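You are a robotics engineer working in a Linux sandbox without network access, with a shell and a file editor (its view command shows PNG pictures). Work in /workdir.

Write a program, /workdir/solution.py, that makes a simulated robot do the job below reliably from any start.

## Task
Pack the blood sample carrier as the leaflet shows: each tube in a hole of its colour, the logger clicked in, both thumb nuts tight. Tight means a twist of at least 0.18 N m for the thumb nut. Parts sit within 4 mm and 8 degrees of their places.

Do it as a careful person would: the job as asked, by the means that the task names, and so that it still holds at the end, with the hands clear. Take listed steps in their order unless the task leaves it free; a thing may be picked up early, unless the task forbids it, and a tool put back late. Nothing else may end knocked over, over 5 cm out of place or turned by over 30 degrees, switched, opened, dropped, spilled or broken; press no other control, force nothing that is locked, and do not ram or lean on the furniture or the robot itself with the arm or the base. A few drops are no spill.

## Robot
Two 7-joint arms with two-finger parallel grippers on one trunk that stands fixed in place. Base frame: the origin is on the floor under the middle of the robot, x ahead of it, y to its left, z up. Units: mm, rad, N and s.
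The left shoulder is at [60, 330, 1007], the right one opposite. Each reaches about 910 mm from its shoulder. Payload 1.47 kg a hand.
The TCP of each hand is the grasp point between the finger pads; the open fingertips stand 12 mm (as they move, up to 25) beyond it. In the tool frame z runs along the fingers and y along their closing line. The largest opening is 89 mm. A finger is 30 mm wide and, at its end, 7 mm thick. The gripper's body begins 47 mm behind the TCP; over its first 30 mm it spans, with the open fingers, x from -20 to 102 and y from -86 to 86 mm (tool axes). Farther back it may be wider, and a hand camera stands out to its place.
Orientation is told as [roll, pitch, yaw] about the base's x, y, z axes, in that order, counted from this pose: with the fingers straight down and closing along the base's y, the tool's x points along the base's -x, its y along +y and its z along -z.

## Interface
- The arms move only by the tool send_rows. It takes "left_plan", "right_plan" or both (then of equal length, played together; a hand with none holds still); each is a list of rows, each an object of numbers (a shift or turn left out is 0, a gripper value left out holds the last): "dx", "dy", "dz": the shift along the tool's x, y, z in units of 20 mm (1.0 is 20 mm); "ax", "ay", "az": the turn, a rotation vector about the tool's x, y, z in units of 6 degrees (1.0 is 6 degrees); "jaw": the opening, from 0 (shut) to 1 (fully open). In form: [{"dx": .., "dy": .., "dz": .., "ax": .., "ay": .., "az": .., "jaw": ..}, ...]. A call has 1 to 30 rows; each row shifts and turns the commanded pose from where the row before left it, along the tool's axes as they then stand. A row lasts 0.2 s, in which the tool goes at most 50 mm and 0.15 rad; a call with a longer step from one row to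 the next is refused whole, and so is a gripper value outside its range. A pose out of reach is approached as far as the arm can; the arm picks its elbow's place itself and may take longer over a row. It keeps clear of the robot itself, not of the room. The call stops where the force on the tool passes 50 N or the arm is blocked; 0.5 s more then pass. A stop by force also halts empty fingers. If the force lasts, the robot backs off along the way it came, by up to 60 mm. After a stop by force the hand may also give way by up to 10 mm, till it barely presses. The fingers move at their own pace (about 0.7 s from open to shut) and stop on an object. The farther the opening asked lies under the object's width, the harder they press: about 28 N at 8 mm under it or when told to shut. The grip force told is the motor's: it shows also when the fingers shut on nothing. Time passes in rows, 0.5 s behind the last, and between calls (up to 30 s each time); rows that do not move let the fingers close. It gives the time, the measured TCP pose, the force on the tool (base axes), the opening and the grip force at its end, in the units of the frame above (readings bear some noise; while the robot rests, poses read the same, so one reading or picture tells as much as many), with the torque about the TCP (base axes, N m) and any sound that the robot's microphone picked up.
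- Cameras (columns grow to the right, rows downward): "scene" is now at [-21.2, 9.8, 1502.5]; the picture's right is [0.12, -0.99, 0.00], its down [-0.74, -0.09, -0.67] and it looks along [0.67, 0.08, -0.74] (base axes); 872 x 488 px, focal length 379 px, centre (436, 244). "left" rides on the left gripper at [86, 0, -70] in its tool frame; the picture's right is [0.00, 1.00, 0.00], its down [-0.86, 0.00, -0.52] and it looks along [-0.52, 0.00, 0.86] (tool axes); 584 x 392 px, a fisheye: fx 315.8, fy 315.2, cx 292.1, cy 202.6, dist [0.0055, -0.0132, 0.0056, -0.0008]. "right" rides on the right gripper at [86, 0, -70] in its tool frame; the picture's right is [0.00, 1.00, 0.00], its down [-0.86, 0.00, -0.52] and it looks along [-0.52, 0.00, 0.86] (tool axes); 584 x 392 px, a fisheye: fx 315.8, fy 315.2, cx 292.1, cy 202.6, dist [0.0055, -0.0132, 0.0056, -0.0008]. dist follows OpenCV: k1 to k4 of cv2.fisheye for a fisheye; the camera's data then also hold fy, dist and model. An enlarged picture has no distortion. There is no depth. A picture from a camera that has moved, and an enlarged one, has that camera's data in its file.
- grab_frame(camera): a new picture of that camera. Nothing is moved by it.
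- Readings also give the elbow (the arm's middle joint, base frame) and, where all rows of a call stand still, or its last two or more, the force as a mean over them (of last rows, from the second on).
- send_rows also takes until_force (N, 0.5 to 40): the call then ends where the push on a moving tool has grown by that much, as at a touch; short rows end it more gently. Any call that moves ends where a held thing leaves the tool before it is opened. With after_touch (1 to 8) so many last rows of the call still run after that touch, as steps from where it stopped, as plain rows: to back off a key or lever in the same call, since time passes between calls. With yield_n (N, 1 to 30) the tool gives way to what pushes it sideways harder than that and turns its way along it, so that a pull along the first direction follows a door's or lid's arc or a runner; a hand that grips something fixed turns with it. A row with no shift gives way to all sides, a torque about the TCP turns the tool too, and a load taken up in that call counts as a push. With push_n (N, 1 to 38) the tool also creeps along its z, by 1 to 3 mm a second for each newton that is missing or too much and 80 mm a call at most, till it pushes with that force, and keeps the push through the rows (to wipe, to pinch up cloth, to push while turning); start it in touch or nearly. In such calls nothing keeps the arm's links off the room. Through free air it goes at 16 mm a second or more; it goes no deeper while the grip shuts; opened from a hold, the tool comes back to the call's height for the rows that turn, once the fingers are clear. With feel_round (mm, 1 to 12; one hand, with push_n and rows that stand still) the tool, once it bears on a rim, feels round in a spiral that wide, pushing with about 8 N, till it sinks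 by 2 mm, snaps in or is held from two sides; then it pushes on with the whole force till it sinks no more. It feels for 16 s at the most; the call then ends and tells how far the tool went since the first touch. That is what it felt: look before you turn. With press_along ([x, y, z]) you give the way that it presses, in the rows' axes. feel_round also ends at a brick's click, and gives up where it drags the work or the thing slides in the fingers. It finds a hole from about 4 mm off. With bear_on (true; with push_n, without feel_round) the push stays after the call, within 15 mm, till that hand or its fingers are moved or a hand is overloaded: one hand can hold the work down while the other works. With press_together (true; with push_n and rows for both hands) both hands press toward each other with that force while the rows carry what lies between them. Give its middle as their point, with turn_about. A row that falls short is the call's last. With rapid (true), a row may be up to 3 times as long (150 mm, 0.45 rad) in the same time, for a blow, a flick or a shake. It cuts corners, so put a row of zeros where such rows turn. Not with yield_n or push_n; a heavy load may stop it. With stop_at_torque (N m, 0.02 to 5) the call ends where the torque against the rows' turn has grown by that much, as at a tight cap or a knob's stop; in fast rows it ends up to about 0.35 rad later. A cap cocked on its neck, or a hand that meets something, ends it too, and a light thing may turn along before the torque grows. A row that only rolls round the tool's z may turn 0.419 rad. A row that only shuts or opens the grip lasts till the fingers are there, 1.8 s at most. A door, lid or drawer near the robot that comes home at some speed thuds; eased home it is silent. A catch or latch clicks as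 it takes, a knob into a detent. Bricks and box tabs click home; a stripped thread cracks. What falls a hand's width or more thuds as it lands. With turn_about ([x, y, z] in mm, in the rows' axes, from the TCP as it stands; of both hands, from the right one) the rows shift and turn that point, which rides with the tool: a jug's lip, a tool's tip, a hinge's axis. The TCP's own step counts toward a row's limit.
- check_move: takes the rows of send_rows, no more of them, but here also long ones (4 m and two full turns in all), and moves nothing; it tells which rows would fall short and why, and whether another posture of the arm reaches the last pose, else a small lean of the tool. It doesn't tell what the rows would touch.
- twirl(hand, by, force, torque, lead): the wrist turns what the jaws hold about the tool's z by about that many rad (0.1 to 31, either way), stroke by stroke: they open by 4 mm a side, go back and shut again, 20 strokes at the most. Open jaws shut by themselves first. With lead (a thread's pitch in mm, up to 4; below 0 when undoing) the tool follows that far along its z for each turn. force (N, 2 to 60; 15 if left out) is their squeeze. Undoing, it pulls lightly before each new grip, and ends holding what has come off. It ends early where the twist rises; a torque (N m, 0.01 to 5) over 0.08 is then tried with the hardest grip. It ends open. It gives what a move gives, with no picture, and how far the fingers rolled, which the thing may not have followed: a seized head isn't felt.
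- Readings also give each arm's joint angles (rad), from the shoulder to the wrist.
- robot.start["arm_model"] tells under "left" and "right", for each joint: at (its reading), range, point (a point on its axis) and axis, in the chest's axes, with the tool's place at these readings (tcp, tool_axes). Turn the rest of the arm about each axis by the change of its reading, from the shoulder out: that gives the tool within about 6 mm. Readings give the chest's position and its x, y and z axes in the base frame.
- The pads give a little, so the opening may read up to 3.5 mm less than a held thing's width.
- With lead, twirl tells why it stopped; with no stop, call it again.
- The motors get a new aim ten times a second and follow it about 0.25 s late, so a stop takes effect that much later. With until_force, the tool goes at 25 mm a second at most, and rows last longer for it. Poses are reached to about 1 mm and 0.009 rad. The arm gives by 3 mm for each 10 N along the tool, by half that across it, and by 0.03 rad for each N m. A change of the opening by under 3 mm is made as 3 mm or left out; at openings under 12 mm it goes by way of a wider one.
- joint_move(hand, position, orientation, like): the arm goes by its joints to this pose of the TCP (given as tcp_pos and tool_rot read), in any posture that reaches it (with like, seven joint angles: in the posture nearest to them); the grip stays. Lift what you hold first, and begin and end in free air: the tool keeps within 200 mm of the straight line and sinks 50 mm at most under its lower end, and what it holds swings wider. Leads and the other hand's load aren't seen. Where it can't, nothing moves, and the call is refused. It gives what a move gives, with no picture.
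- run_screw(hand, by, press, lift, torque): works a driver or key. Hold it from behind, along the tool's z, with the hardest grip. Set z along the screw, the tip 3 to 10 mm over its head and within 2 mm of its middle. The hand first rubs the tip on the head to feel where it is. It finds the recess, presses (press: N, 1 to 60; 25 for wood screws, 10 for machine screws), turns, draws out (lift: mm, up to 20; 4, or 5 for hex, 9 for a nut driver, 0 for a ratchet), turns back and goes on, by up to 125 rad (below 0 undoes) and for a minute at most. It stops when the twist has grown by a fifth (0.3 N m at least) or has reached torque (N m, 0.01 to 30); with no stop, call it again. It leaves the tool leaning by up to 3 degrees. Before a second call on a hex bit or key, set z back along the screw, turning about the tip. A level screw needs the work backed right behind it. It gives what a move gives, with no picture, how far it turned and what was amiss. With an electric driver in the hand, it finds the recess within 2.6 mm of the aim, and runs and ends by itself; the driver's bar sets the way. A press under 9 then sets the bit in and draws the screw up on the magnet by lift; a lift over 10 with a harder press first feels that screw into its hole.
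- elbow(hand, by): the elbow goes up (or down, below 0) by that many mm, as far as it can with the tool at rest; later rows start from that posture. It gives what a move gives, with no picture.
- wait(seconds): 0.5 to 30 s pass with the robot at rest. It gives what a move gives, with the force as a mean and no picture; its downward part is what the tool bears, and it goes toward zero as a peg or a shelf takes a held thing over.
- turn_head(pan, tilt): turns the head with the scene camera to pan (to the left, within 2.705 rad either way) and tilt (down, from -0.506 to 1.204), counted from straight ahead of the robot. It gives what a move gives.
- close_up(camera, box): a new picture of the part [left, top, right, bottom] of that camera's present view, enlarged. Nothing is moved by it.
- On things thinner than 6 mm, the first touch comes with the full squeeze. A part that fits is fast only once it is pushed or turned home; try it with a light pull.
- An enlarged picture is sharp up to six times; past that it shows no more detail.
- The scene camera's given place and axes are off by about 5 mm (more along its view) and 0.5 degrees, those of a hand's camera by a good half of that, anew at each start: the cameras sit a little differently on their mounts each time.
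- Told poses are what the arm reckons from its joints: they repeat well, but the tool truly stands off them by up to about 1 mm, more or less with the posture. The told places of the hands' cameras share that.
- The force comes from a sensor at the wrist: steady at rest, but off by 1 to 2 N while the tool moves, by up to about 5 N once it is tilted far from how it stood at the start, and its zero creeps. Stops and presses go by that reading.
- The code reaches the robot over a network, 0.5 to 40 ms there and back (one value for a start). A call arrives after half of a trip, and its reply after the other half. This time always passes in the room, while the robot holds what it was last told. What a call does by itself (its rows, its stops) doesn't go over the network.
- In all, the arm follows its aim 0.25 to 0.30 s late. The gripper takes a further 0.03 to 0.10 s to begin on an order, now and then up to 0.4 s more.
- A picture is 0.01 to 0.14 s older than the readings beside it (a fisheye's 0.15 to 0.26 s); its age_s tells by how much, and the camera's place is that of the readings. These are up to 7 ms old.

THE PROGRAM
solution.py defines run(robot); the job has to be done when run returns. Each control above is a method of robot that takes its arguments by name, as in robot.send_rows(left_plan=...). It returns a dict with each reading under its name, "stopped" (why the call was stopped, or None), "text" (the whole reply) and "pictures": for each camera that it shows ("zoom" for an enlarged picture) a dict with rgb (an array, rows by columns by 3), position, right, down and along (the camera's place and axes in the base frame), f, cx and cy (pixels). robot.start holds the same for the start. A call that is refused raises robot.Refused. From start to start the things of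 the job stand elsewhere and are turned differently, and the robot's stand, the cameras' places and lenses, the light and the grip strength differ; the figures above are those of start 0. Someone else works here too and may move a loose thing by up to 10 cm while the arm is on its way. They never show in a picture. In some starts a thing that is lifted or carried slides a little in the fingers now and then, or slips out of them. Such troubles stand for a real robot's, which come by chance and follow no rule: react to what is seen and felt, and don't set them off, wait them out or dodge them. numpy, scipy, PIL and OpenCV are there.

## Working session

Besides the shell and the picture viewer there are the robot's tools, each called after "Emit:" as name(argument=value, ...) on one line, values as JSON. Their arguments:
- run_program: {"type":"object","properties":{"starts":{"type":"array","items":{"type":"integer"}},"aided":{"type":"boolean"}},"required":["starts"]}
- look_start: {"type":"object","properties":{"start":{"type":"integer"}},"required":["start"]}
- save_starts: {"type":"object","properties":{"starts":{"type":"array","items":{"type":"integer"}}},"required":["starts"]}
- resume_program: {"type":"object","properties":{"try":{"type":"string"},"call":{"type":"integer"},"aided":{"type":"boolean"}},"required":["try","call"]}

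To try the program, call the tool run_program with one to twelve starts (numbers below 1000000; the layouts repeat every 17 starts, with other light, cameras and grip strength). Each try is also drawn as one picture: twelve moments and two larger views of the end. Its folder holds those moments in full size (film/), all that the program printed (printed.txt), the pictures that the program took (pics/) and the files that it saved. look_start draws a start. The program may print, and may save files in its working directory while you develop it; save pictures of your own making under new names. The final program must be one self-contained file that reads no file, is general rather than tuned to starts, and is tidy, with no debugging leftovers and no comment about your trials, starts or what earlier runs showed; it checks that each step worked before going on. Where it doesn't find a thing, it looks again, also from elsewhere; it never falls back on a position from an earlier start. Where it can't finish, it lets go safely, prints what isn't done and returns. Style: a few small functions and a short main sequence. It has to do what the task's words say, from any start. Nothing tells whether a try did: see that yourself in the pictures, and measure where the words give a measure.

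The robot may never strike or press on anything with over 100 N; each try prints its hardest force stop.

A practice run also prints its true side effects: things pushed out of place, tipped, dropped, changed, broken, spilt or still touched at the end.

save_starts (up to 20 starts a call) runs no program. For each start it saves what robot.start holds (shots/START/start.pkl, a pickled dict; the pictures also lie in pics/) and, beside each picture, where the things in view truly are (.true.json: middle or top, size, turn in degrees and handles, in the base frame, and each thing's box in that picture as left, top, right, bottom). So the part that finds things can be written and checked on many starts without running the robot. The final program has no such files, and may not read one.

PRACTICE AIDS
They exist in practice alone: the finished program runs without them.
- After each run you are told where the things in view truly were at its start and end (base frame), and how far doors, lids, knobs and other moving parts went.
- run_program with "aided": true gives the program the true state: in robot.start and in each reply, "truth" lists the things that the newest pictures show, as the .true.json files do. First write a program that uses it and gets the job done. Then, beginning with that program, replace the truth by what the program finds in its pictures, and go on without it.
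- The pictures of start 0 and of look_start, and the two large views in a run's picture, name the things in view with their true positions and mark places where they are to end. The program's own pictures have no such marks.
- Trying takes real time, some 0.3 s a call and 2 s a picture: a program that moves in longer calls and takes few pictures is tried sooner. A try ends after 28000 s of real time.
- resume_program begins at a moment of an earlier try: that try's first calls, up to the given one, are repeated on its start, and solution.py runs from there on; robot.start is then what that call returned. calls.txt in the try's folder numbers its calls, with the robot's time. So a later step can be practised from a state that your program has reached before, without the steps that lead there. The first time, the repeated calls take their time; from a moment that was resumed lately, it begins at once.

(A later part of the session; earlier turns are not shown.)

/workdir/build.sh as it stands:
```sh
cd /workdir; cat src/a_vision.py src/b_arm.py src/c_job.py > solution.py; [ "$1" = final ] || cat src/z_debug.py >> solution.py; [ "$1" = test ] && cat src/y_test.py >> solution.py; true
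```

```bash
cd /workdir && sed -n 331,620p src/c_job.py; cat src/z_debug.py; cat rep.sh
```

```text
    if feel and gap() > entry - 2.5:
        arm.go(pause=3, push_n=6, feel_round=3, press_along=(-arm.aim[2, :3]).tolist())
    return gap() < entry - 4.5


def release(bench, move, pose):
    """Open the fingers and draw them up along the thing's sides."""
    arm = move.arm
    arm.jaw(move.grip.opening)
    bench.carrying, arm.load, move.thing.pose = None, np.zeros((0, 3)), pose
    bench.things.append(move.thing)
    up = arm.aim[2, :3] * (1, 0, 1)
    arm.go(arm.aim @ frame(*25 * up / norm(up)), step=8)
    bench.rise(arm)


def set_down(bench, move, pose):
    """Put the held thing on the bench or back in its stand."""
    arm, held = move.arm, move.held
    arm.go(*(at_height(place, bench.ceiling()) @ inv(held) for place in (arm.aim @ held, pose)))
    lower(arm, held, pose, 30 if move.thing.kind.base else 0, 0)
    release(bench, move, pose)


def insert(bench, move, entry):
    """Put the held thing in its seat in the carrier, which it enters `entry` mm above it."""
    arm, kind, seat = move.arm, move.thing.kind, inv(bench.carrier.pose) @ move.goal
    tops = [t.pose[2, 3] + t.kind.height for t in bench.things if t.seat is not None and kind is not NUT]
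    hover = bench.ceiling() if kind is LID else max(tops + [move.goal[2, 3] + entry]) + 12
    arm.go(at_height(move.goal, bench.ceiling()) @ inv(move.held))
    for k, (x, y) in enumerate(((0, 0), (0, 0), (0, 0), (1, 0), (-0.5, 0.9), (-0.5, -0.9), (-1.6, 0), (0.8, 1.4), (0.8, -1.4))):
        arm.go(at_height(bench.carrier.pose @ seat, hover) @ inv(move.held), step=15)
        held = move.held if k == 1 else measure(bench, arm, kind, move.held)
        goal = frame(x, y) @ bench.carrier.pose @ seat
        arm.go(at_height(goal, hover) @ inv(held))
        if lower(arm, held, goal, entry, move.drop, feel=kind is NUT):
            move.thing.seat = seat
            return release(bench, move, bench.carrier.pose @ seat)
    raise Trouble(f"the {kind.name} does not go in")


def sits(bench, thing, pictures):
    """Whether the pictures show the thing in its seat."""
    pose, support, visible, _ = fit(pictures, thing.pose, thing.kind.outlines, (2, 2, 2, 0.01, 0.01, 0.03), bench.solids(thing))
    log("  placed", support, visible, inv(thing.pose) @ pose, pic=pictures[0], draw=[(pose, thing.kind)])
    return support > 0.5 and norm((pose - thing.pose)[:3, 3]) < 6


def stand_up(bench, thing):
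    """Tip a fallen thing on to its foot at a free spot, or first lay it so that a hand can do that."""
    points, ways = bench.points(thing), list(product(bench.arms, grips(thing.kind)))
    goals = [(cost, goal) for pose in free_spots(bench, thing, thing.pose, points, thing.kind.tip)
             for cost, goal, _ in stances(bench, thing.kind, pose, points, ways).values()]
    if not goals:
        raise Trouble(f"no room to stand the {thing.kind.name} up")
    goal = min(goals, key=lambda option: option[0])[1]
    move = direct(bench, thing, goal, points) or detour(bench, thing, goal, points)
    log("recover", move.goal, goal)
    pick(bench, move)
    set_down(bench, move, move.goal)
    if np.allclose(move.goal, goal):
        bench.forget(thing)


def pack(bench, kind, seat, entry):
    """Bring a loose thing of this kind to its seat, by way of a free spot if one grip cannot do it."""
    seated = Thing(kind, bench.carrier.pose @ seat, seat=seat)
    if bench.views and sits(bench, seated, bench.views):
        return bench.things.append(seated)
    for _ in range(5):
        things, goal = bench.find(kind), bench.carrier.pose @ seat
        if things[0].kind.tip:
            stand_up(bench, things[0])
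            continue
        if kind is LOGGER and not things[0].faced:
            bench.face(things[0])
        moves = [move for thing in things if (move := direct(bench, thing, goal, bench.points(thing)))]
        if moves:
            move = min(moves, key=lambda m: m.cost)
            pick(bench, move)
            insert(bench, move, entry)
            if sits(bench, move.thing, [move.arm.look(NEAR_VIEW)]):
                return
            bench.forget(move.thing)
            raise Trouble(f"the {kind.name} does not show in its seat")
        move = detour(bench, things[0], goal, bench.points(things[0]))
        log("detour", move.goal)
        pick(bench, move)
        set_down(bench, move, move.goal)
    raise Trouble(f"the {kind.name} stays out of reach")


def free_nuts(bench):
    """Move out those nuts that could not be taken to both posts once the lid is on."""
    closed = [Thing(LID, bench.carrier.pose @ frame(z=LEDGE)), bench.carrier] + bench.loose(STAND)
    later = np.vstack([t.points() for t in closed] + [bench.leaflet])
    for nut, x in zip(sorted(bench.find(NUT), key=lambda t: (inv(bench.carrier.pose) @ t.pose)[0, 3]), POSTS):
        goal = bench.carrier.pose @ frame(x, 0, THREAD_TOP)
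        ways = stances(bench, NUT, nut.pose, later, product(bench.arms, grips(NUT)))
        if all(grip.cost + cost > 4 for (_, grip), (cost, _, _) in ways.items()):
            move = detour(bench, nut, goal, later)
            log("detour", move.goal)
            pick(bench, move)
            set_down(bench, move, move.goal)


# ---------------------------------------------------------------- pressing and screwing

def press_pose(bench):
    """An arm, and its pose with the shut fingers on the logger's top."""
    logger = next(t for t in bench.things if t.kind is LOGGER)
    top, points, options = moved(logger.pose, np.array([0, 0, LOGGER.height])), bench.points(logger), []
    for arm, heading, lean in product(bench.arms, np.radians(np.arange(-90, 91, 15)), np.radians(np.arange(0, 46, 5))):
        hand = frame(*top) @ tool(heading, lean) @ frame(15 * (lean > 0), 0, -fingertip(0))
        if arm.stretch(raised(hand, 45)) < FULL_STRETCH and (gap := clearance(raised(hand, -2), 0, points)) > 1.5:
            options.append((lean + 0.5 / gap + 0.1 * abs(arm.bearing(hand)[1]), arm, hand))
    if not options:
        raise Trouble("no hand can press on the logger")
    return min(options, key=lambda option: option[0])[1:]


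def click_home(bench):
    """Press the logger down till it clicks."""
    arm, hand = press_pose(bench)
    bench.travel(arm, raised(hand, bench.ceiling() - lowest(hand, 0)), jaw=0)
    for force in (18, 26):
        arm.go(raised(hand, 12), step=15)
        arm.go(raised(hand, -1.6 * force), step=2, until_force=force)
        log("pressed", (arm.pose() - hand)[:3, 3], arm.read("ft_force"), arm.reading.get("heard"), hand)
        if any("snap" in a.sounds for a in bench.arms):
            return bench.rise(arm)
    raise Trouble("the logger has not clicked")


def stroke(bench, nut):
    """The arm, the grip and the headings for the longest clockwise stroke on a nut."""
    points, options = bench.points(nut), []
    for arm, grip in product(bench.arms, grips(NUT)):
        facing, run = arm.bearing(frame(*nut.pose[:3, 3]) @ tool(0, 0))[0], []
        for heading in facing + np.linspace(1.6, -1.6, 27):
            hand = frame(*nut.pose[:3, 3], heading) @ grip.pose
            clear = clearance(raised(hand, THREAD_FOOT - nut.seat[2, 3]), grip.opening, points) > 2.5
            run = run + [heading] if clear and arm.stretch(raised(hand, 25)) < FULL_STRETCH - 5 else []
            if len(run) > 5:
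                options.append((grip.cost + 25 / len(run), arm, grip, run))
    if not options:
        raise Trouble("no hand can turn the thumb nut")
    return min(options, key=lambda option: option[0])[1:]


def over_nut(bench, arm, grip, nut, heading):
    """Look at the nut on its post and bring the open fingers round it; gives the post's axis as the arm meets it."""
    hand = frame(*nut.pose[:3, 3], heading) @ grip.pose
    bench.travel(arm, raised(hand, bench.ceiling() - nut.pose[2, 3]), jaw=grip.opening + 10)
    arm.go(raised(hand, 24), step=10)
    picture = arm.look(NEAR_VIEW)
    pose, support, visible, _ = fit([picture], nut.pose, NUT.outlines, (9, 9, 0.01, 1e-4, 1e-4, 1e-5), reaches=(40, 20, 10, 5, 3, 2))
    log("  nut", support, visible, pose, nut.pose, pic=picture, draw=[(pose, NUT)])
    if support < 0.5:
        raise Trouble("the thumb nut does not show on its post")
    aim = arm.home_in(frame(*pose[:3, 3], heading) @ grip.pose, (24, 21, 18))
    if arm.go(aim, step=4, until_force=5, jaw=grip.opening):
        raise Trouble("the fingers met something at the thumb nut")
    return (aim @ inv(grip.pose))[:2, 3]


def screw_down(bench, x):
    """Run the nut down its post in light strokes, then tighten it step by step with a hard grip."""
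    nut = next(t for t in bench.things if t.kind is NUT and t.seat is not None and abs(t.seat[0, 3] - x) < 1)
    arm, grip, headings = stroke(bench, nut)
    log("stroke", arm.name, np.degrees(np.arccos(-grip.pose[2, 2])), np.degrees(headings[0]), np.degrees(headings[-1]))
    axis = over_nut(bench, arm, grip, nut, np.mean(headings))

    def level(heading):
        return max(nut.seat[2, 3] - (headings[0] - heading) * PITCH / (2 * np.pi), THREAD_FOOT)

    def felt():
        """The sideways push, and the twist about the post."""
        push, lever = arm.read("ft_force"), (arm.pose()[:3, 3] - (*axis, 0)) / 1000
        return np.array([*push[:2], (arm.read("moment") + np.cross(lever, push))[2]])

    def turn(squeeze, count, rows):
        """One stroke; the axis then gives way to the push felt. Tells the twist that the nut bore at the end."""
        back = [*np.arange(sum(arm.bearing(arm.pose())), headings[0], 0.13), headings[0]]
        arm.send([frame(*axis, BENCH + nut.seat[2, 3], heading) @ grip.pose for heading in back])
        free = felt()
        if abs(arm.jaw(grip.width - squeeze) - grip.width) > 3.5:
            raise Trouble("the thumb nut is not in the grip")
        first = felt() - free
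        trace = [first[2]]
        for k in range(1, count, rows):
            arm.send([frame(*axis, BENCH + level(heading), heading) @ grip.pose for heading in headings[k:k + rows]])
            trace.append((felt() - free)[2])
            if (felt() - free)[2] > 0.32:
                break
        nut.seat, last = at_height(nut.seat, level(sum(arm.bearing(arm.pose())))), felt()
        bench.set_carrier(bench.carrier.pose)
        force = arm.read("grip_force")
        arm.jaw(grip.opening)
        last -= felt()      # the sensor's zero changes with the posture
        axis[:] += 0.1 * (first + last)[:2].clip(-8, 8)
        log("  stroke", squeeze, last[2], nut.seat[2, 3], force, first[:2], last[:2], axis, *trace)
        return last[2]

    twist = 0
    for _ in range(80):
        snug = twist > 0.1 and nut.seat[2, 3] < THREAD_FOOT + 1.5
        twist = turn(grip.width, 6, 1) if snug else turn(6, len(headings), len(headings))
        if snug and twist > 0.25:
            return bench.rise(arm)
    raise Trouble("the thumb nut does not come tight")


# ---------------------------------------------------------------- the job

def let_go(bench):
    """Put back what is still held, or else lower it till it stands; then open the fingers and lift them."""
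    move = bench.carrying
    if move and abs(move.arm.jaw(move.grip.width - 10) - move.grip.width) < 3.5:
        try:
            set_down(bench, move, move.start)
        except Trouble:
            sink = moved(move.arm.aim, move.arm.load)[:, 2].min(initial=move.arm.aim[2, 3]) - BENCH
            with suppress(Trouble):
                move.arm.go(raised(move.arm.aim, -sink * bool(bench.carrying)), step=4, until_force=4)
    bench.carrying = None
    for arm in bench.arms:
        arm.load = np.zeros((0, 3))
        if arm.read("grip_force") > 5:
            arm.jaw(arm.read("width") + 8)
        bench.rise(arm)


def prepare(bench):
    for arm in bench.arms:
        arm.unfold()
    bench.carrier = bench.find(CARRIER)[0]
    for arm in bench.arms[::-1]:
        bench.calibrate(arm, arm is bench.arms[-1])
    bench.things, bench.leaflet = [bench.carrier], np.zeros((0, 3))
    bench.find(*STOCK)


def steps():
    """The leaflet's steps: name, action and its arguments."""
    yield "look over the bench", prepare
    yield "make the thumb nuts reachable", free_nuts
    yield "put in the rack", pack, RACK, frame(0, POCKET, FLOOR), DECK - FLOOR
    for (colour, x), y in product(HOLE_COLUMNS.items(), HOLE_ROWS):
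        yield f"put in a {colour} tube", pack, TUBES[colour], frame(x, POCKET + y, FLOOR + 8), 34
    for x in PACK_SLOTS:
        yield "put in a cool pack", pack, PACK, frame(x, SLOT_ROW, FLOOR), DECK - FLOOR
    yield "put in the logger", pack, LOGGER, frame(0, SLOT_ROW, FLOOR), DECK - FLOOR
    yield "click the logger in", click_home
    yield "put on the lid", pack, LID, frame(0, 0, LEDGE), 18
    for x in POSTS:
        yield "put on a thumb nut", pack, NUT, frame(x, 0, THREAD_TOP), POST_TOP - THREAD_TOP
    for x in POSTS:
        yield "tighten a thumb nut", screw_down, x


def attempt(bench, name, action, *arguments):
    bench.views = []
    for again in range(6):
        try:
            log("#####", name, dump(bench))
            if again and action is not prepare:
                bench.review()
            action(bench, *arguments)
            return True
        except Trouble as trouble:
            print(f"Trouble ({name}): {trouble}")
            log("TROUBLE", trouble)
            with suppress(Trouble):
                let_go(bench)
    return False


def run(robot):
    bench, left = Bench(robot), list(steps())
    while left and attempt(bench, *left[0]):
        left.pop(0)
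    for arm in bench.arms:
        with suppress(Trouble):
            bench.park(arm)
    print("Not done: " + "; ".join(step[0] for step in left) if left else "The carrier is packed.")


# ---- development only
_N = [0]
def _fmt(a):
    if isinstance(a, np.ndarray) and a.shape == (4, 4):
        r = np.degrees(turn_of(a))
        return "<%.1f %.1f %.1f|%.1f %.1f %.1f>" % (*a[:3, 3], *r)
    if isinstance(a, np.ndarray): return "[" + " ".join(("%.3f" if abs(a).max() < .03 else "%.1f") % v for v in a) + "]"
    if isinstance(a, (float, np.floating)): return "%.2f" % a
    return str(a)
_LOG = open("log.txt", "w")
def log(*args, pic=None, draw=()):
    tag = ""
    if pic is not None:
        _N[0] += 1; tag = "#%d" % _N[0]
        im = np.ascontiguousarray(np.clip(pic.rgb[..., ::-1], 0, 255).astype(np.uint8))
        for pose, kind in draw:
            for V, c in kind.outlines:
                cv2.polylines(im, [np.round(pic.hull(moved(pose, V)) * 16).astype(np.int32)], True, (0, 255, 255), 1, cv2.LINE_AA, 4)
        cv2.imwrite("o%03d.jpg" % _N[0], im)
        pickle.dump(dict(camera=pic.camera, focal=pic.focal, centre=pic.centre, draw=[(p, k.name) for p, k in draw], **pic.debug), open("o%03d.pkl" % _N[0], "wb"))
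    print(*map(_fmt, args), tag, file=_LOG, flush=True)
_look = Arm.look
def _look2(self, box):
    p = _look(self, box); p.debug = dict(hand=self.pose(), width=self.read("width"), balance=self.balance, jpg=cv2.imencode(".png", np.clip(p.rgb[..., ::-1], 0, 255).astype(np.uint8))[1]); return p
Arm.look = _look2
_send = Arm.send
_SEEN = set()
def _send2(self, poses, jaw=None, **guards):
    try: return _send(self, poses, jaw, **guards)
    finally:
        o = self.reading
        ex = [l for l in o["text"].split("\n") if l.split(":")[0] not in self.robot.start and not any(k in l for k in ("mean force", "joints allow", "stops so far", "as much as was asked"))]
        if ex: log("   >>", o["t"], ex)
Arm.send = _send2

import pickle, time
class _Counting:
    def __init__(self, robot): self._r, self.calls, self.start, self.Refused = robot, 0, robot.start, robot.Refused
    def __getstate__(self): return {}
    def __getattr__(self, name):
        if name.startswith("_"): raise AttributeError(name)
        def call(**kw):
            self.calls += 1
            return getattr(self._r, name)(**kw)
        return call
_run = run
def run(robot):
    t0 = time.time()
    _run(_Counting(robot))
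    log("real", time.time() - t0, "cpu", time.process_time())

def dump(bench):
    n = bench.arms[0].robot.calls
    pickle.dump(dict(things=[(t.kind.name + '!' * bool(t.kind.tip), t.pose, t.seat, t.faced) for t in bench.things], lost=bench.lost, leaflet=bench.leaflet, extent=bench.extent,
                     arms=[(a.mount, a.offset, a.balance, a.aim, a.sounds) for a in bench.arms]), open("state%d.pkl" % n, "wb"))
    return n
def restore(robot, blob, calls):
    import base64
    d = pickle.loads(base64.b64decode(blob)); bench = Bench(robot); robot.calls = calls
    kinds = {k.name + '!' * bool(k.tip): k for k in [*STOCK, STAND, *LYING.values()]}; bench.lost = d.get('lost', {})
    bench.things = [Thing(kinds[k], p, seat=s, faced=f) for k, p, s, f in d["things"]]
    bench.carrier = [t for t in bench.things if t.kind is CARRIER][0]; bench.leaflet, bench.extent = d["leaflet"], d["extent"]
    for a, v in zip(bench.arms, d["arms"]): a.mount, a.offset, a.balance, a.aim, a.sounds = v; a.keep_off = bench.leaflet
    return bench
_Picture = Picture.__init__
TRUTH = {}
_call = _Counting.__getattr__
def _call2(self, name):
    f = _call(self, name)
    def call(**kw):
        r = f(**kw)
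        if r.get("truth"): TRUTH["now"] = r["truth"]
        return r
    return call
_Counting.__getattr__ = _call2
_measure = measure
def measure(bench, arm, kind, held):
    new = _measure(bench, arm, kind, held)
    if TRUTH:
        t = TRUTH["now"]; t = t if isinstance(t, list) else [x for v in t.values() for x in v]
        mid = lambda h: moved(arm.pose() @ h, np.array([0, 0, kind.height / 2]))
        best = min(t, key=lambda x: norm(np.array(x["centre"]) - mid(new)))
        log("   TRUE", {k: v for k, v in best.items() if k != "box"}, "before", mid(held), "after", mid(new), "offset", arm.offset)
    return new
# brief report of a run's log
for d in "$@"; do echo "--- $d"; grep -h "TROUBLE\|detour\|face\|press\|>>\|real\|gone\|unfold\|^stroke\|tight\|^recover" runs/$d/log.txt | grep -v "^#####\|heard: snap" | cut -c1-${W:-170}; tail -3 runs/$d/printed.txt | grep -i "error"; done
```

```bash
cd /workdir && sh build.sh && (time timeout 560 python3 src/plan1.py 2>&1 | tail -25)
```

```text
0 4s racl10/4 tubl25/4 tubl5/4d17 pacl20/3 pacr25/2 ->(540,-20) pacl20/3 logl20/5d13 lidl40/3 nutl10/1 nutr15/2 Sl10:127 Sl15:127
1 4s racr25/6 tubl25/4d8 tubl20/4d17 tubl25/4d8 tubr35/4d8 pacr20/3 pacr10/1 logr15/5d13 lidr10/1 nutr20/2 nutl30/3 Sl15:113 Sr0:183
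2 4s racl15/3 tubl15/5d17 tubl20/4d17 tubl25/4d17 pacl5/2 pacl35/4 logl5/3 lidr25/2 nutl5/1 nutl25/2 Sl0:183 Sl25:85
3 5s racl15/4 tubl15/4d17 tubl10/4d17 tubl20/4d17 tubl20/4d17 pacl20/4 pacr20/3 logl25/5d13 lidr25/2 nutl15/2 nutr25/2 Sl10:155 Sr0:183
4 7s nutl20/2 ->(640,160) racl10/3 tubl10/4d17 tubl15/4d17 tubl15/4d17 pacr15/2 pacr10/2 logl30/4d7 lidr10/1 nutr10/2 nutl20/2 Sl0:183 Sr0:183
5 4s racl15/3 tubl10/4d17 tubl15/4d17 tubl20/4d17 pacr25/5d8 pacr20/3 logl25/5d13 lidr20/2 nutl5/1 nutr20/2 Sl0:183 Sr10:127
6 8s nutl15/2 ->(540,-60) racl10/3 tubl10/4d17 pacl15/4 pacr35/3 ->(540,220) pacl15/3 logl20/5 lidr20/2 nutl0/1 nutl25/2 Sl0:183 Sr0:183
7 4s racl20/5 tubl15/4d17 tubl10/4d17 pacl20/4 pacr10/2 logr25/5d7 lidr20/2 nutl15/2 nutr0/1 Sl15:127 Sr0:183
8 6s nutr5/1 ->(600,-260) racr30/6 tubl5/4d17 tubl15/4d17 pacr0/1 pacr0/1 logr15/3 lidr15/2 nutl20/2 nutr10/2 Sl0:183 Sr0:183
9 4s racl10/4 tubl5/4d17 pacl5/1 pacl20/3 logl15/3 lidr30/2 nutl25/2 nutr20/2 Sl0:183 Sl20:113
10 6s racl0/1 ->(560,180) racr15/2 tubl30/4d8 tubl25/4d8 tubl25/4d8 tubl35/4d8 tubl30/4d8 pacr20/4 pacr15/2 logr30/5d7 lidr15/2 nutr20/2 nutr25/2 Sr25:113 Sr0:183
11 5s racr5/4 tubl30/4 tubl15/4d17 tubl20/4d17 tubr35/4d8 pacr15/2 pacr5/1 logr10/4 lidr5/1 nutr5/1 nutr30/2 Sr0:183 Sr0:183
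12 5s racl10/3 tubl5/4d17 pacl10/1 pacl20/3 logl15/4 lidr20/2 nutl15/2 nutl25/2 Sl0:183 Sr0:183
13 4s racl20/3 tubr35/5d8 tubl30/5d17 tubl25/4d17 tubl25/4d8 pacr5/1 pacr5/2 logr0/3 lidr10/1 nutr10/1 nutr10/2 Sr10:141 Sl0:183
14 6s nutl25/2 ->(560,140) racl10/2 tubl15/4d17 tubl20/4d17 tubl20/4d17 pacl5/1 pacl15/2 logl10/4 lidr25/2 nutl25/2 nutr5/1 Sl0:183 Sr0:183
15 7s racl5/2 ->(560,180) racr15/2 tubl25/4d8 tubl20/4d17 tubl25/4d8 tubl20/4d17 tubl30/4d8 tubl25/4d8 pacl30/6d14 pacr15/2 logr35/4d7 lidr25/2 nutl20/2 nutr5/1 Sl20:85 Sr0:183
16 4s racl10/3 tubl10/4d17 tubl10/4d17 pacl15/3 pacl25/7d8 logl20/5d13 lidr40/4 nutl10/1 nutr15/2 Sl5:169 Sl15:113
real	1m31.661s
user	1m30.557s
sys	0m0.403s
```

Emit:
run_program(starts=[132,133,134,135,136,137,138,139,140,141,142,143])

```text
start 132: the program ran to its end; ended at 1142 s after 722 calls; force stops 0; side effects: none; picture: runs/056_start132/film.png
truly, at the start (base frame, mm): sample carrier middle [697.0, -50.0, 803.0], turned 116.0 degrees; white tube rack middle [575.0, 196.0, 761.0], turned 107.0 degrees; carrier lid middle [747.0, -318.0, 796.0], turned -94.0 degrees; purple sample tube middle [690.0, 187.0, 788.0], turned -76.0 degrees; purple sample tube middle [737.0, 157.0, 788.0], turned -76.0 degrees; red sample tube middle [671.0, 264.0, 788.0], turned -26.0 degrees; red sample tube middle [717.0, 235.0, 788.0], turned -26.0 degrees; yellow sample tube middle [700.0, 148.0, 788.0], turned -101.0 degrees; yellow sample tube middle [707.0, 273.0, 788.0], turned -101.0 degrees; green sample tube middle [680.0, 225.0, 788.0], turned -51.0 degrees; green sample tube middle [727.0, 196.0, 788.0], turned -51.0 degrees; cool pack middle [540.0, -243.0, 784.0], turned 121.0 degrees; cool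 pack middle [626.0, -403.0, 784.0], turned 9.0 degrees; temperature logger middle [556.0, 7.0, 782.0], turned -113.0 degrees; thumb nut middle [530.0, 82.0, 749.0], turned 65.0 degrees; thumb nut middle [624.0, -222.0, 749.0], turned 103.0 degrees
truly, at the end (base frame, mm): sample carrier middle [697.0, -49.0, 803.0], turned 116.0 degrees; white tube rack middle [717.0, -40.0, 773.0], turned 116.0 degrees; carrier lid middle [698.0, -50.0, 822.0], turned -64.0 degrees; purple sample tube middle [725.0, -90.0, 802.0], turned -112.0 degrees; purple sample tube middle [750.0, -78.0, 802.0], turned -87.0 degrees; red sample tube middle [712.0, -61.0, 802.0], turned -92.0 degrees; red sample tube middle [736.0, -49.0, 802.0], turned -25.0 degrees; yellow sample tube middle [723.0, -19.0, 802.0], turned -109.0 degrees; yellow sample tube middle [697.0, -32.0, 802.0], turned -166.0 degrees; green sample tube middle [684.0, -3.0, 802.0], turned -115.0 degrees; green sample tube middle [709.0, 9.0, 802.0], turned -22.0 degrees; cool pack middle [690.0, -112.0, 796.0], turned 116.0 degrees; cool pack middle [644.0, -17.0, 796.0], turned 116.0 degrees; temperature logger middle [666.0, -64.0, 794.0], turned 116.0 degrees; thumb nut middle [656.0, 35.0, 860.0], turned 0.0 degrees; thumb nut middle [737.0, -134.0, 860.0], turned 91.0 degrees
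The carrier is packed.

start 133: the program ran to its end; ended at 1170 s after 747 calls; force stops 0; side effects: none; picture: runs/056_start133/film.png
truly, at the start (base frame, mm): sample carrier middle [675.0, 88.0, 803.0], turned -92.0 degrees; white tube rack middle [639.0, 327.0, 761.0], turned 63.0 degrees; carrier lid middle [663.0, -157.0, 796.0], turned -88.0 degrees; purple sample tube middle [740.0, 307.0, 788.0], turned -92.0 degrees; purple sample tube middle [777.0, 265.0, 788.0], turned -92.0 degrees; red sample tube middle [744.0, 387.0, 788.0], turned -42.0 degrees; red sample tube middle [780.0, 345.0, 788.0], turned -42.0 degrees; yellow sample tube middle [739.0, 267.0, 788.0], turned -117.0 degrees; yellow sample tube middle [782.0, 385.0, 788.0], turned -117.0 degrees; green sample tube middle [742.0, 347.0, 788.0], turned -67.0 degrees; green sample tube middle [778.0, 305.0, 788.0], turned -67.0 degrees; cool pack middle [549.0, -16.0, 784.0], turned -153.0 degrees; cool pack middle [547.0, -123.0, 784.0], turned 106.0 degrees; temperature logger middle [525.0, 62.0, 782.0], turned -111.0 degrees; thumb nut middle [781.0, 113.0, 749.0], turned -143.0 degrees; thumb nut middle [607.0, -311.0, 749.0], turned 23.0 degrees
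truly, at the end (base frame, mm): sample carrier middle [674.0, 88.0, 803.0], turned -92.0 degrees; white tube rack middle [652.0, 89.0, 773.0], turned -92.0 degrees; carrier lid middle [675.0, 89.0, 822.0], turned -92.0 degrees; purple sample tube middle [668.0, 136.0, 802.0], turned -62.0 degrees; purple sample tube middle [640.0, 137.0, 802.0], turned -93.0 degrees; red sample tube middle [666.0, 104.0, 802.0], turned -137.0 degrees; red sample tube middle [639.0, 106.0, 802.0], turned -51.0 degrees; yellow sample tube middle [666.0, 72.0, 802.0], turned 151.0 degrees; yellow sample tube middle [638.0, 73.0, 802.0], turned -110.0 degrees; green sample tube middle [665.0, 40.0, 802.0], turned -158.0 degrees; green sample tube middle [637.0, 42.0, 802.0], turned -65.0 degrees; cool pack middle [711.0, 140.0, 796.0], turned -92.0 degrees; cool pack middle [707.0, 33.0, 796.0], turned 88.0 degrees; temperature logger middle [708.0, 87.0, 794.0], turned -92.0 degrees; thumb nut middle [677.0, 182.0, 860.0], turned 121.0 degrees; thumb nut middle [672.0, -6.0, 860.0], turned 18.0 degrees
Trouble (make the thumb nuts reachable): the thumb nut is not where it was
The carrier is packed.

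start 134: the program ran to its end; ended at 1230 s after 782 calls; force stops 0; side effects: none; picture: runs/056_start134/film.png
truly, at the start (base frame, mm): sample carrier middle [730.0, -60.0, 803.0], turned -107.0 degrees; white tube rack middle [609.0, 286.0, 761.0], turned 86.0 degrees; carrier lid middle [753.0, -349.0, 796.0], turned 170.0 degrees; purple sample tube middle [722.0, 214.0, 788.0], turned -69.0 degrees; purple sample tube middle [772.0, 190.0, 788.0], turned -69.0 degrees; red sample tube middle [693.0, 288.0, 788.0], turned -19.0 degrees; red sample tube middle [743.0, 265.0, 788.0], turned -19.0 degrees; yellow sample tube middle [736.0, 176.0, 788.0], turned -94.0 degrees; yellow sample tube middle [728.0, 302.0, 788.0], turned -94.0 degrees; green sample tube middle [707.0, 251.0, 788.0], turned -44.0 degrees; green sample tube middle [757.0, 227.0, 788.0], turned -44.0 degrees; cool pack middle [589.0, -105.0, 784.0], turned -29.0 degrees; cool pack middle [589.0, -229.0, 784.0], turned -106.0 degrees; temperature logger middle [530.0, 76.0, 782.0], turned -108.0 degrees; thumb nut middle [588.0, -341.0, 749.0], turned 1.0 degrees; thumb nut middle [550.0, -160.0, 749.0], turned -3.0 degrees
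truly, at the end (base frame, mm): sample carrier middle [730.0, -60.0, 803.0], turned -107.0 degrees; white tube rack middle [709.0, -53.0, 773.0], turned -107.0 degrees; carrier lid middle [730.0, -60.0, 822.0], turned -107.0 degrees; purple sample tube middle [738.0, -12.0, 802.0], turned -88.0 degrees; purple sample tube middle [711.0, -4.0, 802.0], turned -110.0 degrees; red sample tube middle [728.0, -42.0, 802.0], turned -43.0 degrees; red sample tube middle [701.0, -34.0, 802.0], turned -58.0 degrees; yellow sample tube middle [718.0, -73.0, 802.0], turned -53.0 degrees; yellow sample tube middle [692.0, -64.0, 802.0], turned -103.0 degrees; green sample tube middle [708.0, -103.0, 802.0], turned -62.0 degrees; green sample tube middle [682.0, -95.0, 802.0], turned -60.0 degrees; cool pack middle [747.0, -120.0, 796.0], turned -107.0 degrees; cool pack middle [778.0, -19.0, 796.0], turned -107.0 degrees; temperature logger middle [762.0, -70.0, 794.0], turned -107.0 degrees; thumb nut middle [702.0, -150.0, 860.0], turned -17.0 degrees; thumb nut middle [757.0, 30.0, 860.0], turned 13.0 degrees
The carrier is packed.

start 135: the program ran to its end; ended at 1384 s after 834 calls; force stops 0; side effects: none; picture: runs/056_start135/film.png
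truly, at the start (base frame, mm): sample carrier middle [725.0, 94.0, 803.0], turned -99.0 degrees; white tube rack middle [564.0, 338.0, 761.0], turned 72.0 degrees; carrier lid middle [757.0, -190.0, 796.0], turned 89.0 degrees; purple sample tube middle [695.0, 312.0, 788.0], turned -97.0 degrees; purple sample tube middle [728.0, 268.0, 788.0], turned -97.0 degrees; red sample tube middle [705.0, 392.0, 788.0], turned -47.0 degrees; red sample tube middle [738.0, 348.0, 788.0], turned -47.0 degrees; yellow sample tube middle [691.0, 273.0, 788.0], turned -122.0 degrees; yellow sample tube middle [742.0, 387.0, 788.0], turned -122.0 degrees; green sample tube middle [700.0, 352.0, 788.0], turned -72.0 degrees; green sample tube middle [733.0, 308.0, 788.0], turned -72.0 degrees; cool pack middle [562.0, -13.0, 784.0], turned -15.0 degrees; cool pack middle [655.0, -86.0, 784.0], turned 119.0 degrees; temperature logger middle [579.0, 186.0, 782.0], turned -83.0 degrees; thumb nut middle [548.0, 113.0, 749.0], turned -22.0 degrees; thumb nut middle [570.0, -306.0, 749.0], turned 85.0 degrees
truly, at the end (base frame, mm): sample carrier middle [722.0, 94.0, 803.0], turned -100.0 degrees; white tube rack middle [701.0, 98.0, 773.0], turned -100.0 degrees; carrier lid middle [722.0, 93.0, 822.0], turned 80.0 degrees; purple sample tube middle [696.0, 147.0, 802.0], turned -103.0 degrees; purple sample tube middle [723.0, 143.0, 802.0], turned -73.0 degrees; red sample tube middle [690.0, 115.0, 802.0], turned -51.0 degrees; red sample tube middle [717.0, 111.0, 802.0], turned -59.0 degrees; yellow sample tube middle [684.0, 84.0, 802.0], turned -132.0 degrees; yellow sample tube middle [711.0, 79.0, 802.0], turned -128.0 degrees; green sample tube middle [706.0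, 48.0, 802.0], turned -75.0 degrees; green sample tube middle [678.0, 53.0, 802.0], turned -75.0 degrees; cool pack middle [765.0, 140.0, 796.0], turned 80.0 degrees; cool pack middle [746.0, 36.0, 796.0], turned 80.0 degrees; temperature logger middle [755.0, 88.0, 794.0], turned -100.0 degrees; thumb nut middle [738.0, 186.0, 860.0], turned -27.0 degrees; thumb nut middle [705.0, 1.0, 860.0], turned 71.0 degrees
The carrier is packed.

start 136: the program ran to its end; ended at 1177 s after 757 calls; force stops 0; side effects: none; picture: runs/056_start136/film.png
truly, at the start (base frame, mm): sample carrier middle [732.0, 102.0, 803.0], turned -106.0 degrees; white tube rack middle [687.0, 485.0, 761.0], turned 174.0 degrees; carrier lid middle [676.0, -179.0, 796.0], turned -95.0 degrees; purple sample tube middle [694.0, 307.0, 788.0], turned -89.0 degrees; purple sample tube middle [733.0, 268.0, 788.0], turned -89.0 degrees; red sample tube middle [692.0, 387.0, 788.0], turned -39.0 degrees; red sample tube middle [731.0, 348.0, 788.0], turned -39.0 degrees; yellow sample tube middle [695.0, 267.0, 788.0], turned -114.0 degrees; yellow sample tube middle [730.0, 388.0, 788.0], turned -114.0 degrees; green sample tube middle [693.0, 347.0, 788.0], turned -64.0 degrees; green sample tube middle [732.0, 308.0, 788.0], turned -64.0 degrees; cool pack middle [790.0, -83.0, 784.0], turned -69.0 degrees; cool pack middle [561.0, -113.0, 784.0], turned 114.0 degrees; temperature logger middle [578.0, 92.0, 782.0], turned -103.0 degrees; thumb nut middle [540.0, -240.0, 749.0], turned 73.0 degrees; thumb nut middle [526.0, 134.0, 749.0], turned -121.0 degrees
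truly, at the end (base frame, mm): sample carrier middle [730.0, 103.0, 803.0], turned -107.0 degrees; white tube rack middle [710.0, 109.0, 773.0], turned -107.0 degrees; carrier lid middle [731.0, 103.0, 822.0], turned -107.0 degrees; purple sample tube middle [737.0, 151.0, 802.0], turned -75.0 degrees; purple sample tube middle [710.0, 159.0, 802.0], turned -102.0 degrees; red sample tube middle [702.0, 128.0, 802.0], turned -64.0 degrees; red sample tube middle [728.0, 120.0, 802.0], turned 4.0 degrees; yellow sample tube middle [691.0, 98.0, 802.0], turned -128.0 degrees; yellow sample tube middle [718.0, 89.0, 802.0], turned -127.0 degrees; green sample tube middle [709.0, 59.0, 802.0], turned -86.0 degrees; green sample tube middle [682.0, 68.0, 802.0], turned -86.0 degrees; cool pack middle [748.0, 42.0, 796.0], turned -107.0 degrees; cool pack middle [779.0, 143.0, 796.0], turned 73.0 degrees; temperature logger middle [763.0, 93.0, 794.0], turned -107.0 degrees; thumb nut middle [703.0, 13.0, 860.0], turned 116.0 degrees; thumb nut middle [758.0, 193.0, 860.0], turned -141.0 degrees
The carrier is packed.

start 137: the program ran to its end; ended at 720 s after 589 calls; force stops 0; side effects: none; picture: runs/056_start137/film.png
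truly, at the start (base frame, mm): sample carrier middle [702.0, -89.0, 803.0], turned -95.0 degrees; white tube rack middle [598.0, 179.0, 761.0], turned -78.0 degrees; carrier lid middle [691.0, -401.0, 796.0], turned 109.0 degrees; purple sample tube middle [685.0, 120.0, 788.0], turned -90.0 degrees; purple sample tube middle [723.0, 80.0, 788.0], turned -90.0 degrees; red sample tube middle [685.0, 200.0, 788.0], turned -40.0 degrees; red sample tube middle [723.0, 160.0, 788.0], turned -40.0 degrees; yellow sample tube middle [685.0, 80.0, 788.0], turned -115.0 degrees; yellow sample tube middle [723.0, 200.0, 788.0], turned -115.0 degrees; green sample tube middle [685.0, 160.0, 788.0], turned -65.0 degrees; green sample tube middle [723.0, 120.0, 788.0], turned -65.0 degrees; cool pack middle [562.0, -198.0, 784.0], turned -48.0 degrees; cool pack middle [555.0, -361.0, 784.0], turned 107.0 degrees; temperature logger middle [618.0, 59.0, 782.0], turned -79.0 degrees; thumb nut middle [797.0, 109.0, 749.0], turned 133.0 degrees; thumb nut middle [585.0, 2.0, 749.0], turned -46.0 degrees
truly, at the end (base frame, mm): sample carrier middle [702.0, -89.0, 803.0], turned -95.0 degrees; white tube rack middle [682.0, -86.0, 793.0], turned -93.0 degrees; carrier lid middle [691.0, -401.0, 796.0], turned 109.0 degrees; purple sample tube middle [699.0, -39.0, 822.0], turned -94.0 degrees; purple sample tube middle [670.0, -37.0, 822.0], turned -93.0 degrees; red sample tube middle [685.0, 200.0, 788.0], turned -40.0 degrees; red sample tube middle [723.0, 160.0, 788.0], turned -40.0 degrees; yellow sample tube middle [685.0, 80.0, 788.0], turned -115.0 degrees; yellow sample tube middle [723.0, 200.0, 788.0], turned -115.0 degrees; green sample tube middle [685.0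, 160.0, 788.0], turned -65.0 degrees; green sample tube middle [723.0, 120.0, 788.0], turned -65.0 degrees; cool pack middle [562.0, -198.0, 784.0], turned -48.0 degrees; cool pack middle [555.0, -361.0, 784.0], turned 107.0 degrees; temperature logger middle [618.0, 59.0, 782.0], turned -79.0 degrees; thumb nut middle [797.0, 109.0, 749.0], turned 133.0 degrees; thumb nut middle [585.0, 2.0, 749.0], turned -46.0 degrees
Trouble (put in a purple tube): the purple tube does not show in its seat
Trouble (put in a purple tube): the purple tube does not show in its seat
Trouble (put in a purple tube): no purple tube found
Trouble (put in a purple tube): no purple tube found
Trouble (put in a purple tube): no purple tube found
Trouble (put in a purple tube): no purple tube found
Trouble (put in a purple tube): no purple tube found
Not done: put in a purple tube; put in a red tube; put in a red tube; put in a yellow tube; put in a yellow tube; put in a green tube; put in a green tube; put in a cool pack; put in a cool pack; put in the logger; click the logger in; put on the lid; put on a thumb nut; put on a thumb nut; tighten a thumb nut; tighten a thumb nut

start 138: the program ran to its end; ended at 1122 s after 729 calls; force stops 0; side effects: none; picture: runs/056_start138/film.png
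truly, at the start (base frame, mm): sample carrier middle [696.0, 58.0, 803.0], turned 3.0 degrees; white tube rack middle [576.0, 285.0, 761.0], turned -90.0 degrees; carrier lid middle [724.0, -228.0, 796.0], turned -109.0 degrees; purple sample tube middle [663.0, 355.0, 788.0], turned -105.0 degrees; purple sample tube middle [689.0, 306.0, 788.0], turned -105.0 degrees; red sample tube middle [684.0, 432.0, 788.0], turned -55.0 degrees; red sample tube middle [710.0, 384.0, 788.0], turned -55.0 degrees; yellow sample tube middle [652.0, 317.0, 788.0], turned -130.0 degrees; yellow sample tube middle [720.0, 422.0, 788.0], turned -130.0 degrees; green sample tube middle [673.0, 394.0, 788.0], turned -80.0 degrees; green sample tube middle [699.0, 345.0, 788.0], turned -80.0 degrees; cool pack middle [530.0, -28.0, 784.0], turned 107.0 degrees; cool pack middle [573.0, -277.0, 784.0], turned -120.0 degrees; temperature logger middle [675.0, 196.0, 782.0], turned -126.0 degrees; thumb nut middle [548.0, 151.0, 749.0], turned 126.0 degrees; thumb nut middle [547.0, -111.0, 749.0], turned 96.0 degrees
truly, at the end (base frame, mm): sample carrier middle [696.0, 60.0, 803.0], turned 3.0 degrees; white tube rack middle [697.0, 38.0, 773.0], turned 3.0 degrees; carrier lid middle [697.0, 60.0, 822.0], turned -177.0 degrees; purple sample tube middle [650.0, 22.0, 802.0], turned 168.0 degrees; purple sample tube middle [649.0, 50.0, 802.0], turned -132.0 degrees; red sample tube middle [680.0, 51.0, 802.0], turned -52.0 degrees; red sample tube middle [682.0, 23.0, 802.0], turned -50.0 degrees; yellow sample tube middle [712.0, 53.0, 802.0], turned -127.0 degrees; yellow sample tube middle [713.0, 25.0, 802.0], turned -133.0 degrees; green sample tube middle [745.0, 27.0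, 802.0], turned -71.0 degrees; green sample tube middle [744.0, 55.0, 802.0], turned -78.0 degrees; cool pack middle [642.0, 90.0, 796.0], turned 3.0 degrees; cool pack middle [748.0, 96.0, 796.0], turned -177.0 degrees; temperature logger middle [694.0, 94.0, 794.0], turned 3.0 degrees; thumb nut middle [790.0, 65.0, 860.0], turned 41.0 degrees; thumb nut middle [602.0, 55.0, 860.0], turned 74.0 degrees
The carrier is packed.

start 139: the program ran to its end; ended at 1177 s after 721 calls; force stops 0; side effects: none; picture: runs/056_start139/film.png
truly, at the start (base frame, mm): sample carrier middle [714.0, 9.0, 803.0], turned -95.0 degrees; white tube rack middle [594.0, 364.0, 761.0], turned 112.0 degrees; carrier lid middle [743.0, -261.0, 796.0], turned -101.0 degrees; purple sample tube middle [703.0, 248.0, 788.0], turned -79.0 degrees; purple sample tube middle [747.0, 215.0, 788.0], turned -79.0 degrees; red sample tube middle [688.0, 326.0, 788.0], turned -29.0 degrees; red sample tube middle [733.0, 294.0, 788.0], turned -29.0 degrees; yellow sample tube middle [710.0, 208.0, 788.0], turned -104.0 degrees; yellow sample tube middle [725.0, 333.0, 788.0], turned -104.0 degrees; green sample tube middle [695.0, 287.0, 788.0], turned -54.0 degrees; green sample tube middle [740.0, 255.0, 788.0], turned -54.0 degrees; cool pack middle [568.0, -166.0, 784.0], turned 115.0 degrees; cool pack middle [585.0, -381.0, 784.0], turned -68.0 degrees; temperature logger middle [636.0, 181.0, 782.0], turned -91.0 degrees; thumb nut middle [595.0, 65.0, 749.0], turned 9.0 degrees; thumb nut middle [585.0, 4.0, 749.0], turned 53.0 degrees
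truly, at the end (base frame, mm): sample carrier middle [714.0, 9.0, 803.0], turned -95.0 degrees; white tube rack middle [693.0, 11.0, 773.0], turned -95.0 degrees; carrier lid middle [715.0, 9.0, 822.0], turned -94.0 degrees; purple sample tube middle [711.0, 58.0, 802.0], turned -52.0 degrees; purple sample tube middle [683.0, 60.0, 802.0], turned -83.0 degrees; red sample tube middle [708.0, 25.0, 802.0], turned -31.0 degrees; red sample tube middle [680.0, 28.0, 802.0], turned -29.0 degrees; yellow sample tube middle [678.0, -4.0, 802.0], turned -113.0 degrees; yellow sample tube middle [706.0, -6.0, 802.0], turned -112.0 degrees; green sample tube middle [702.0, -39.0, 802.0], turned -58.0 degrees; green sample tube middle [675.0, -36.0, 802.0], turned -56.0 degrees; cool pack middle [753.0, 59.0, 796.0], turned 85.0 degrees; cool pack middle [744.0, -47.0, 796.0], turned -94.0 degrees; temperature logger middle [748.0, 6.0, 794.0], turned -93.0 degrees; thumb nut middle [707.0, -85.0, 860.0], turned -20.0 degrees; thumb nut middle [722.0, 103.0, 860.0], turned 76.0 degrees
The carrier is packed.

start 140: the program ran to its end; ended at 1231 s after 764 calls; force stops 0; side effects: none; picture: runs/056_start140/film.png
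truly, at the start (base frame, mm): sample carrier middle [665.0, -26.0, 803.0], turned -84.0 degrees; white tube rack middle [551.0, 216.0, 761.0], turned 82.0 degrees; carrier lid middle [676.0, -331.0, 796.0], turned 95.0 degrees; purple sample tube middle [718.0, 261.0, 788.0], turned -115.0 degrees; purple sample tube middle [735.0, 208.0, 788.0], turned -115.0 degrees; red sample tube middle [752.0, 333.0, 788.0], turned -65.0 degrees; red sample tube middle [769.0, 281.0, 788.0], turned -65.0 degrees; yellow sample tube middle [701.0, 225.0, 788.0], turned -140.0 degrees; yellow sample tube middle [786.0, 317.0, 788.0], turned -140.0 degrees; green sample tube middle [735.0, 297.0, 788.0], turned -90.0 degrees; green sample tube middle [752.0, 245.0, 788.0], turned -90.0 degrees; cool pack middle [543.0, -398.0, 784.0], turned 125.0 degrees; cool pack middle [537.0, -251.0, 784.0], turned -178.0 degrees; temperature logger middle [527.0, 38.0, 782.0], turned -93.0 degrees; thumb nut middle [561.0, -185.0, 749.0], turned -64.0 degrees; thumb nut middle [787.0, 84.0, 749.0], turned -7.0 degrees
truly, at the end (base frame, mm): sample carrier middle [664.0, -26.0, 803.0], turned -84.0 degrees; white tube rack middle [642.0, -28.0, 773.0], turned -84.0 degrees; carrier lid middle [664.0, -25.0, 822.0], turned 95.0 degrees; purple sample tube middle [652.0, 21.0, 802.0], turned -147.0 degrees; purple sample tube middle [623.0, 19.0, 802.0], turned -79.0 degrees; red sample tube middle [654.0, -11.0, 802.0], turned -118.0 degrees; red sample tube middle [627.0, -13.0, 802.0], turned -28.0 degrees; yellow sample tube middle [629.0, -45.0, 802.0], turned -131.0 degrees; yellow sample tube middle [658.0, -43.0, 802.0], turned 137.0 degrees; green sample tube middle [661.0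, -75.0, 802.0], turned -177.0 degrees; green sample tube middle [633.0, -77.0, 802.0], turned -81.0 degrees; cool pack middle [694.0, 31.0, 796.0], turned 96.0 degrees; cool pack middle [704.0, -74.0, 796.0], turned 96.0 degrees; temperature logger middle [698.0, -22.0, 794.0], turned -85.0 degrees; thumb nut middle [655.0, 68.0, 860.0], turned -56.0 degrees; thumb nut middle [674.0, -119.0, 860.0], turned -66.0 degrees
Trouble (put in a cool pack): stopped in row 5 (right hand): the held thing left the tool; the commanded pose is now the measured one
The carrier is packed.

start 141: the program ran to its end; ended at 1151 s after 747 calls; force stops 0; side effects: none; picture: runs/056_start141/film.png
truly, at the start (base frame, mm): sample carrier middle [710.0, 8.0, 803.0], turned -80.0 degrees; white tube rack middle [550.0, 279.0, 761.0], turned -80.0 degrees; carrier lid middle [685.0, -393.0, 796.0], turned 167.0 degrees; purple sample tube middle [671.0, 251.0, 788.0], turned -88.0 degrees; purple sample tube middle [711.0, 213.0, 788.0], turned -88.0 degrees; red sample tube middle [668.0, 331.0, 788.0], turned -38.0 degrees; red sample tube middle [708.0, 293.0, 788.0], turned -38.0 degrees; yellow sample tube middle [673.0, 211.0, 788.0], turned -113.0 degrees; yellow sample tube middle [706.0, 333.0, 788.0], turned -113.0 degrees; green sample tube middle [670.0, 291.0, 788.0], turned -63.0 degrees; green sample tube middle [709.0, 253.0, 788.0], turned -63.0 degrees; cool pack middle [559.0, -251.0, 784.0], turned 174.0 degrees; cool pack middle [677.0, -223.0, 784.0], turned -150.0 degrees; temperature logger middle [587.0, 111.0, 782.0], turned -102.0 degrees; thumb nut middle [772.0, -166.0, 749.0], turned -155.0 degrees; thumb nut middle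 [525.0, 120.0, 749.0], turned -52.0 degrees
truly, at the end (base frame, mm): sample carrier middle [709.0, 8.0, 803.0], turned -80.0 degrees; white tube rack middle [687.0, 4.0, 773.0], turned -80.0 degrees; carrier lid middle [709.0, 9.0, 822.0], turned 100.0 degrees; purple sample tube middle [664.0, 49.0, 802.0], turned -79.0 degrees; purple sample tube middle [692.0, 55.0, 802.0], turned -140.0 degrees; red sample tube middle [698.0, 23.0, 802.0], turned -117.0 degrees; red sample tube middle [670.0, 17.0, 802.0], turned -33.0 degrees; yellow sample tube middle [704.0, -9.0, 802.0], turned 168.0 degrees; yellow sample tube middle [676.0, -14.0, 802.0], turned -102.0 degrees; green sample tube middle [710.0, -40.0, 802.0], turned -143.0 degrees; green sample tube middle [681.0, -45.0, 802.0], turned -118.0 degrees; cool pack middle [752.0, -38.0, 796.0], turned 100.0 degrees; cool pack middle [734.0, 67.0, 796.0], turned -80.0 degrees; temperature logger middle [742.0, 14.0, 794.0], turned -79.0 degrees; thumb nut middle [725.0, -84.0, 860.0], turned 153.0 degrees; thumb nut middle [693.0, 101.0, 860.0], turned -44.0 degrees
Trouble (put in the rack): the rack is not where it was
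The carrier is packed.

start 142: the program ran to its end; ended at 1213 s after 740 calls; force stops 0; side effects: none; picture: runs/056_start142/film.png
truly, at the start (base frame, mm): sample carrier middle [682.0, 46.0, 803.0], turned -90.0 degrees; white tube rack middle [560.0, 250.0, 761.0], turned -109.0 degrees; carrier lid middle [696.0, -279.0, 796.0], turned 98.0 degrees; purple sample tube middle [698.0, 278.0, 788.0], turned -127.0 degrees; purple sample tube middle [705.0, 223.0, 788.0], turned -127.0 degrees; red sample tube middle [747.0, 342.0, 788.0], turned -77.0 degrees; red sample tube middle [753.0, 287.0, 788.0], turned -77.0 degrees; yellow sample tube middle [674.0, 246.0, 788.0], turned -152.0 degrees; yellow sample tube middle [777.0, 319.0, 788.0], turned -152.0 degrees; green sample tube middle [722.0, 310.0, 788.0], turned -102.0 degrees; green sample tube middle [729.0, 255.0, 788.0], turned -102.0 degrees; cool pack middle [544.0, -175.0, 784.0], turned 120.0 degrees; cool pack middle [806.0, 4.0, 784.0], turned 96.0 degrees; temperature logger middle [519.0, 84.0, 782.0], turned -82.0 degrees; thumb nut middle [570.0, 33.0, 749.0], turned -115.0 degrees; thumb nut middle [779.0, 122.0, 749.0], turned -122.0 degrees
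truly, at the end (base frame, mm): sample carrier middle [676.0, 44.0, 803.0], turned -92.0 degrees; white tube rack middle [653.0, 45.0, 773.0], turned -92.0 degrees; carrier lid middle [677.0, 44.0, 822.0], turned 88.0 degrees; purple sample tube middle [640.0, 94.0, 802.0], turned -128.0 degrees; purple sample tube middle [669.0, 93.0, 802.0], turned 172.0 degrees; red sample tube middle [640.0, 61.0, 802.0], turned -47.0 degrees; red sample tube middle [668.0, 61.0, 802.0], turned -170.0 degrees; yellow sample tube middle [639.0, 30.0, 802.0], turned -161.0 degrees; yellow sample tube middle [667.0, 29.0, 802.0], turned 118.0 degrees; green sample tube middle [666.0, -3.0, 802.0], turned 165.0 degrees; green sample tube middle [638.0, -3.0, 802.0], turned -99.0 degrees; cool pack middle [712.0, 96.0, 796.0], turned 88.0 degrees; cool pack middle [709.0, -10.0, 796.0], turned 88.0 degrees; temperature logger middle [710.0, 43.0, 794.0], turned -92.0 degrees; thumb nut middle [673.0, -50.0, 860.0], turned -174.0 degrees; thumb nut middle [679.0, 138.0, 860.0], turned -162.0 degrees
Trouble (put on a thumb nut): the thumb nut does not show in its seat
The carrier is packed.

start 143: the program ran to its end; ended at 1314 s after 876 calls; force stops 0; side effects: none; picture: runs/056_start143/film.png
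truly, at the start (base frame, mm): sample carrier middle [697.0, -26.0, 803.0], turned -109.0 degrees; white tube rack middle [579.0, 245.0, 761.0], turned 86.0 degrees; carrier lid middle [678.0, -330.0, 796.0], turned 85.0 degrees; purple sample tube middle [718.0, 212.0, 788.0], turned -83.0 degrees; purple sample tube middle [760.0, 177.0, 788.0], turned -83.0 degrees; red sample tube middle [708.0, 291.0, 788.0], turned -33.0 degrees; red sample tube middle [751.0, 256.0, 788.0], turned -33.0 degrees; yellow sample tube middle [722.0, 172.0, 788.0], turned -108.0 degrees; yellow sample tube middle [746.0, 296.0, 788.0], turned -108.0 degrees; green sample tube middle [713.0, 252.0, 788.0], turned -58.0 degrees; green sample tube middle [755.0, 216.0, 788.0], turned -58.0 degrees; cool pack middle [545.0, -108.0, 784.0], turned -19.0 degrees; cool pack middle [567.0, -182.0, 784.0], turned -68.0 degrees; temperature logger middle [582.0, 130.0, 782.0], turned -65.0 degrees; thumb nut middle [565.0, 76.0, 749.0], turned -147.0 degrees; thumb nut middle [527.0, -296.0, 749.0], turned 95.0 degrees
truly, at the end (base frame, mm): sample carrier middle [696.0, -25.0, 803.0], turned -109.0 degrees; white tube rack middle [675.0, -19.0, 773.0], turned -109.0 degrees; carrier lid middle [696.0, -26.0, 822.0], turned 71.0 degrees; purple sample tube middle [677.0, 31.0, 802.0], turned -103.0 degrees; purple sample tube middle [704.0, 21.0, 802.0], turned -73.0 degrees; red sample tube middle [693.0, -9.0, 802.0], turned -53.0 degrees; red sample tube middle [667.0, 1.0, 802.0], turned -55.0 degrees; yellow sample tube middle [683.0, -39.0, 802.0], turned -67.0 degrees; yellow sample tube middle [657.0, -29.0, 802.0], turned -131.0 degrees; green sample tube middle [673.0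, -69.0, 802.0], turned -79.0 degrees; green sample tube middle [646.0, -60.0, 802.0], turned -81.0 degrees; cool pack middle [745.0, 14.0, 796.0], turned 72.0 degrees; cool pack middle [712.0, -86.0, 796.0], turned -109.0 degrees; temperature logger middle [728.0, -36.0, 794.0], turned -107.0 degrees; thumb nut middle [726.0, 64.0, 860.0], turned -137.0 degrees; thumb nut middle [666.0, -115.0, 860.0], turned 71.0 degrees
Trouble (put in a yellow tube): the yellow tube does not show in its seat
Trouble (put in a yellow tube): the yellow tube does not go in
The carrier is packed.
```

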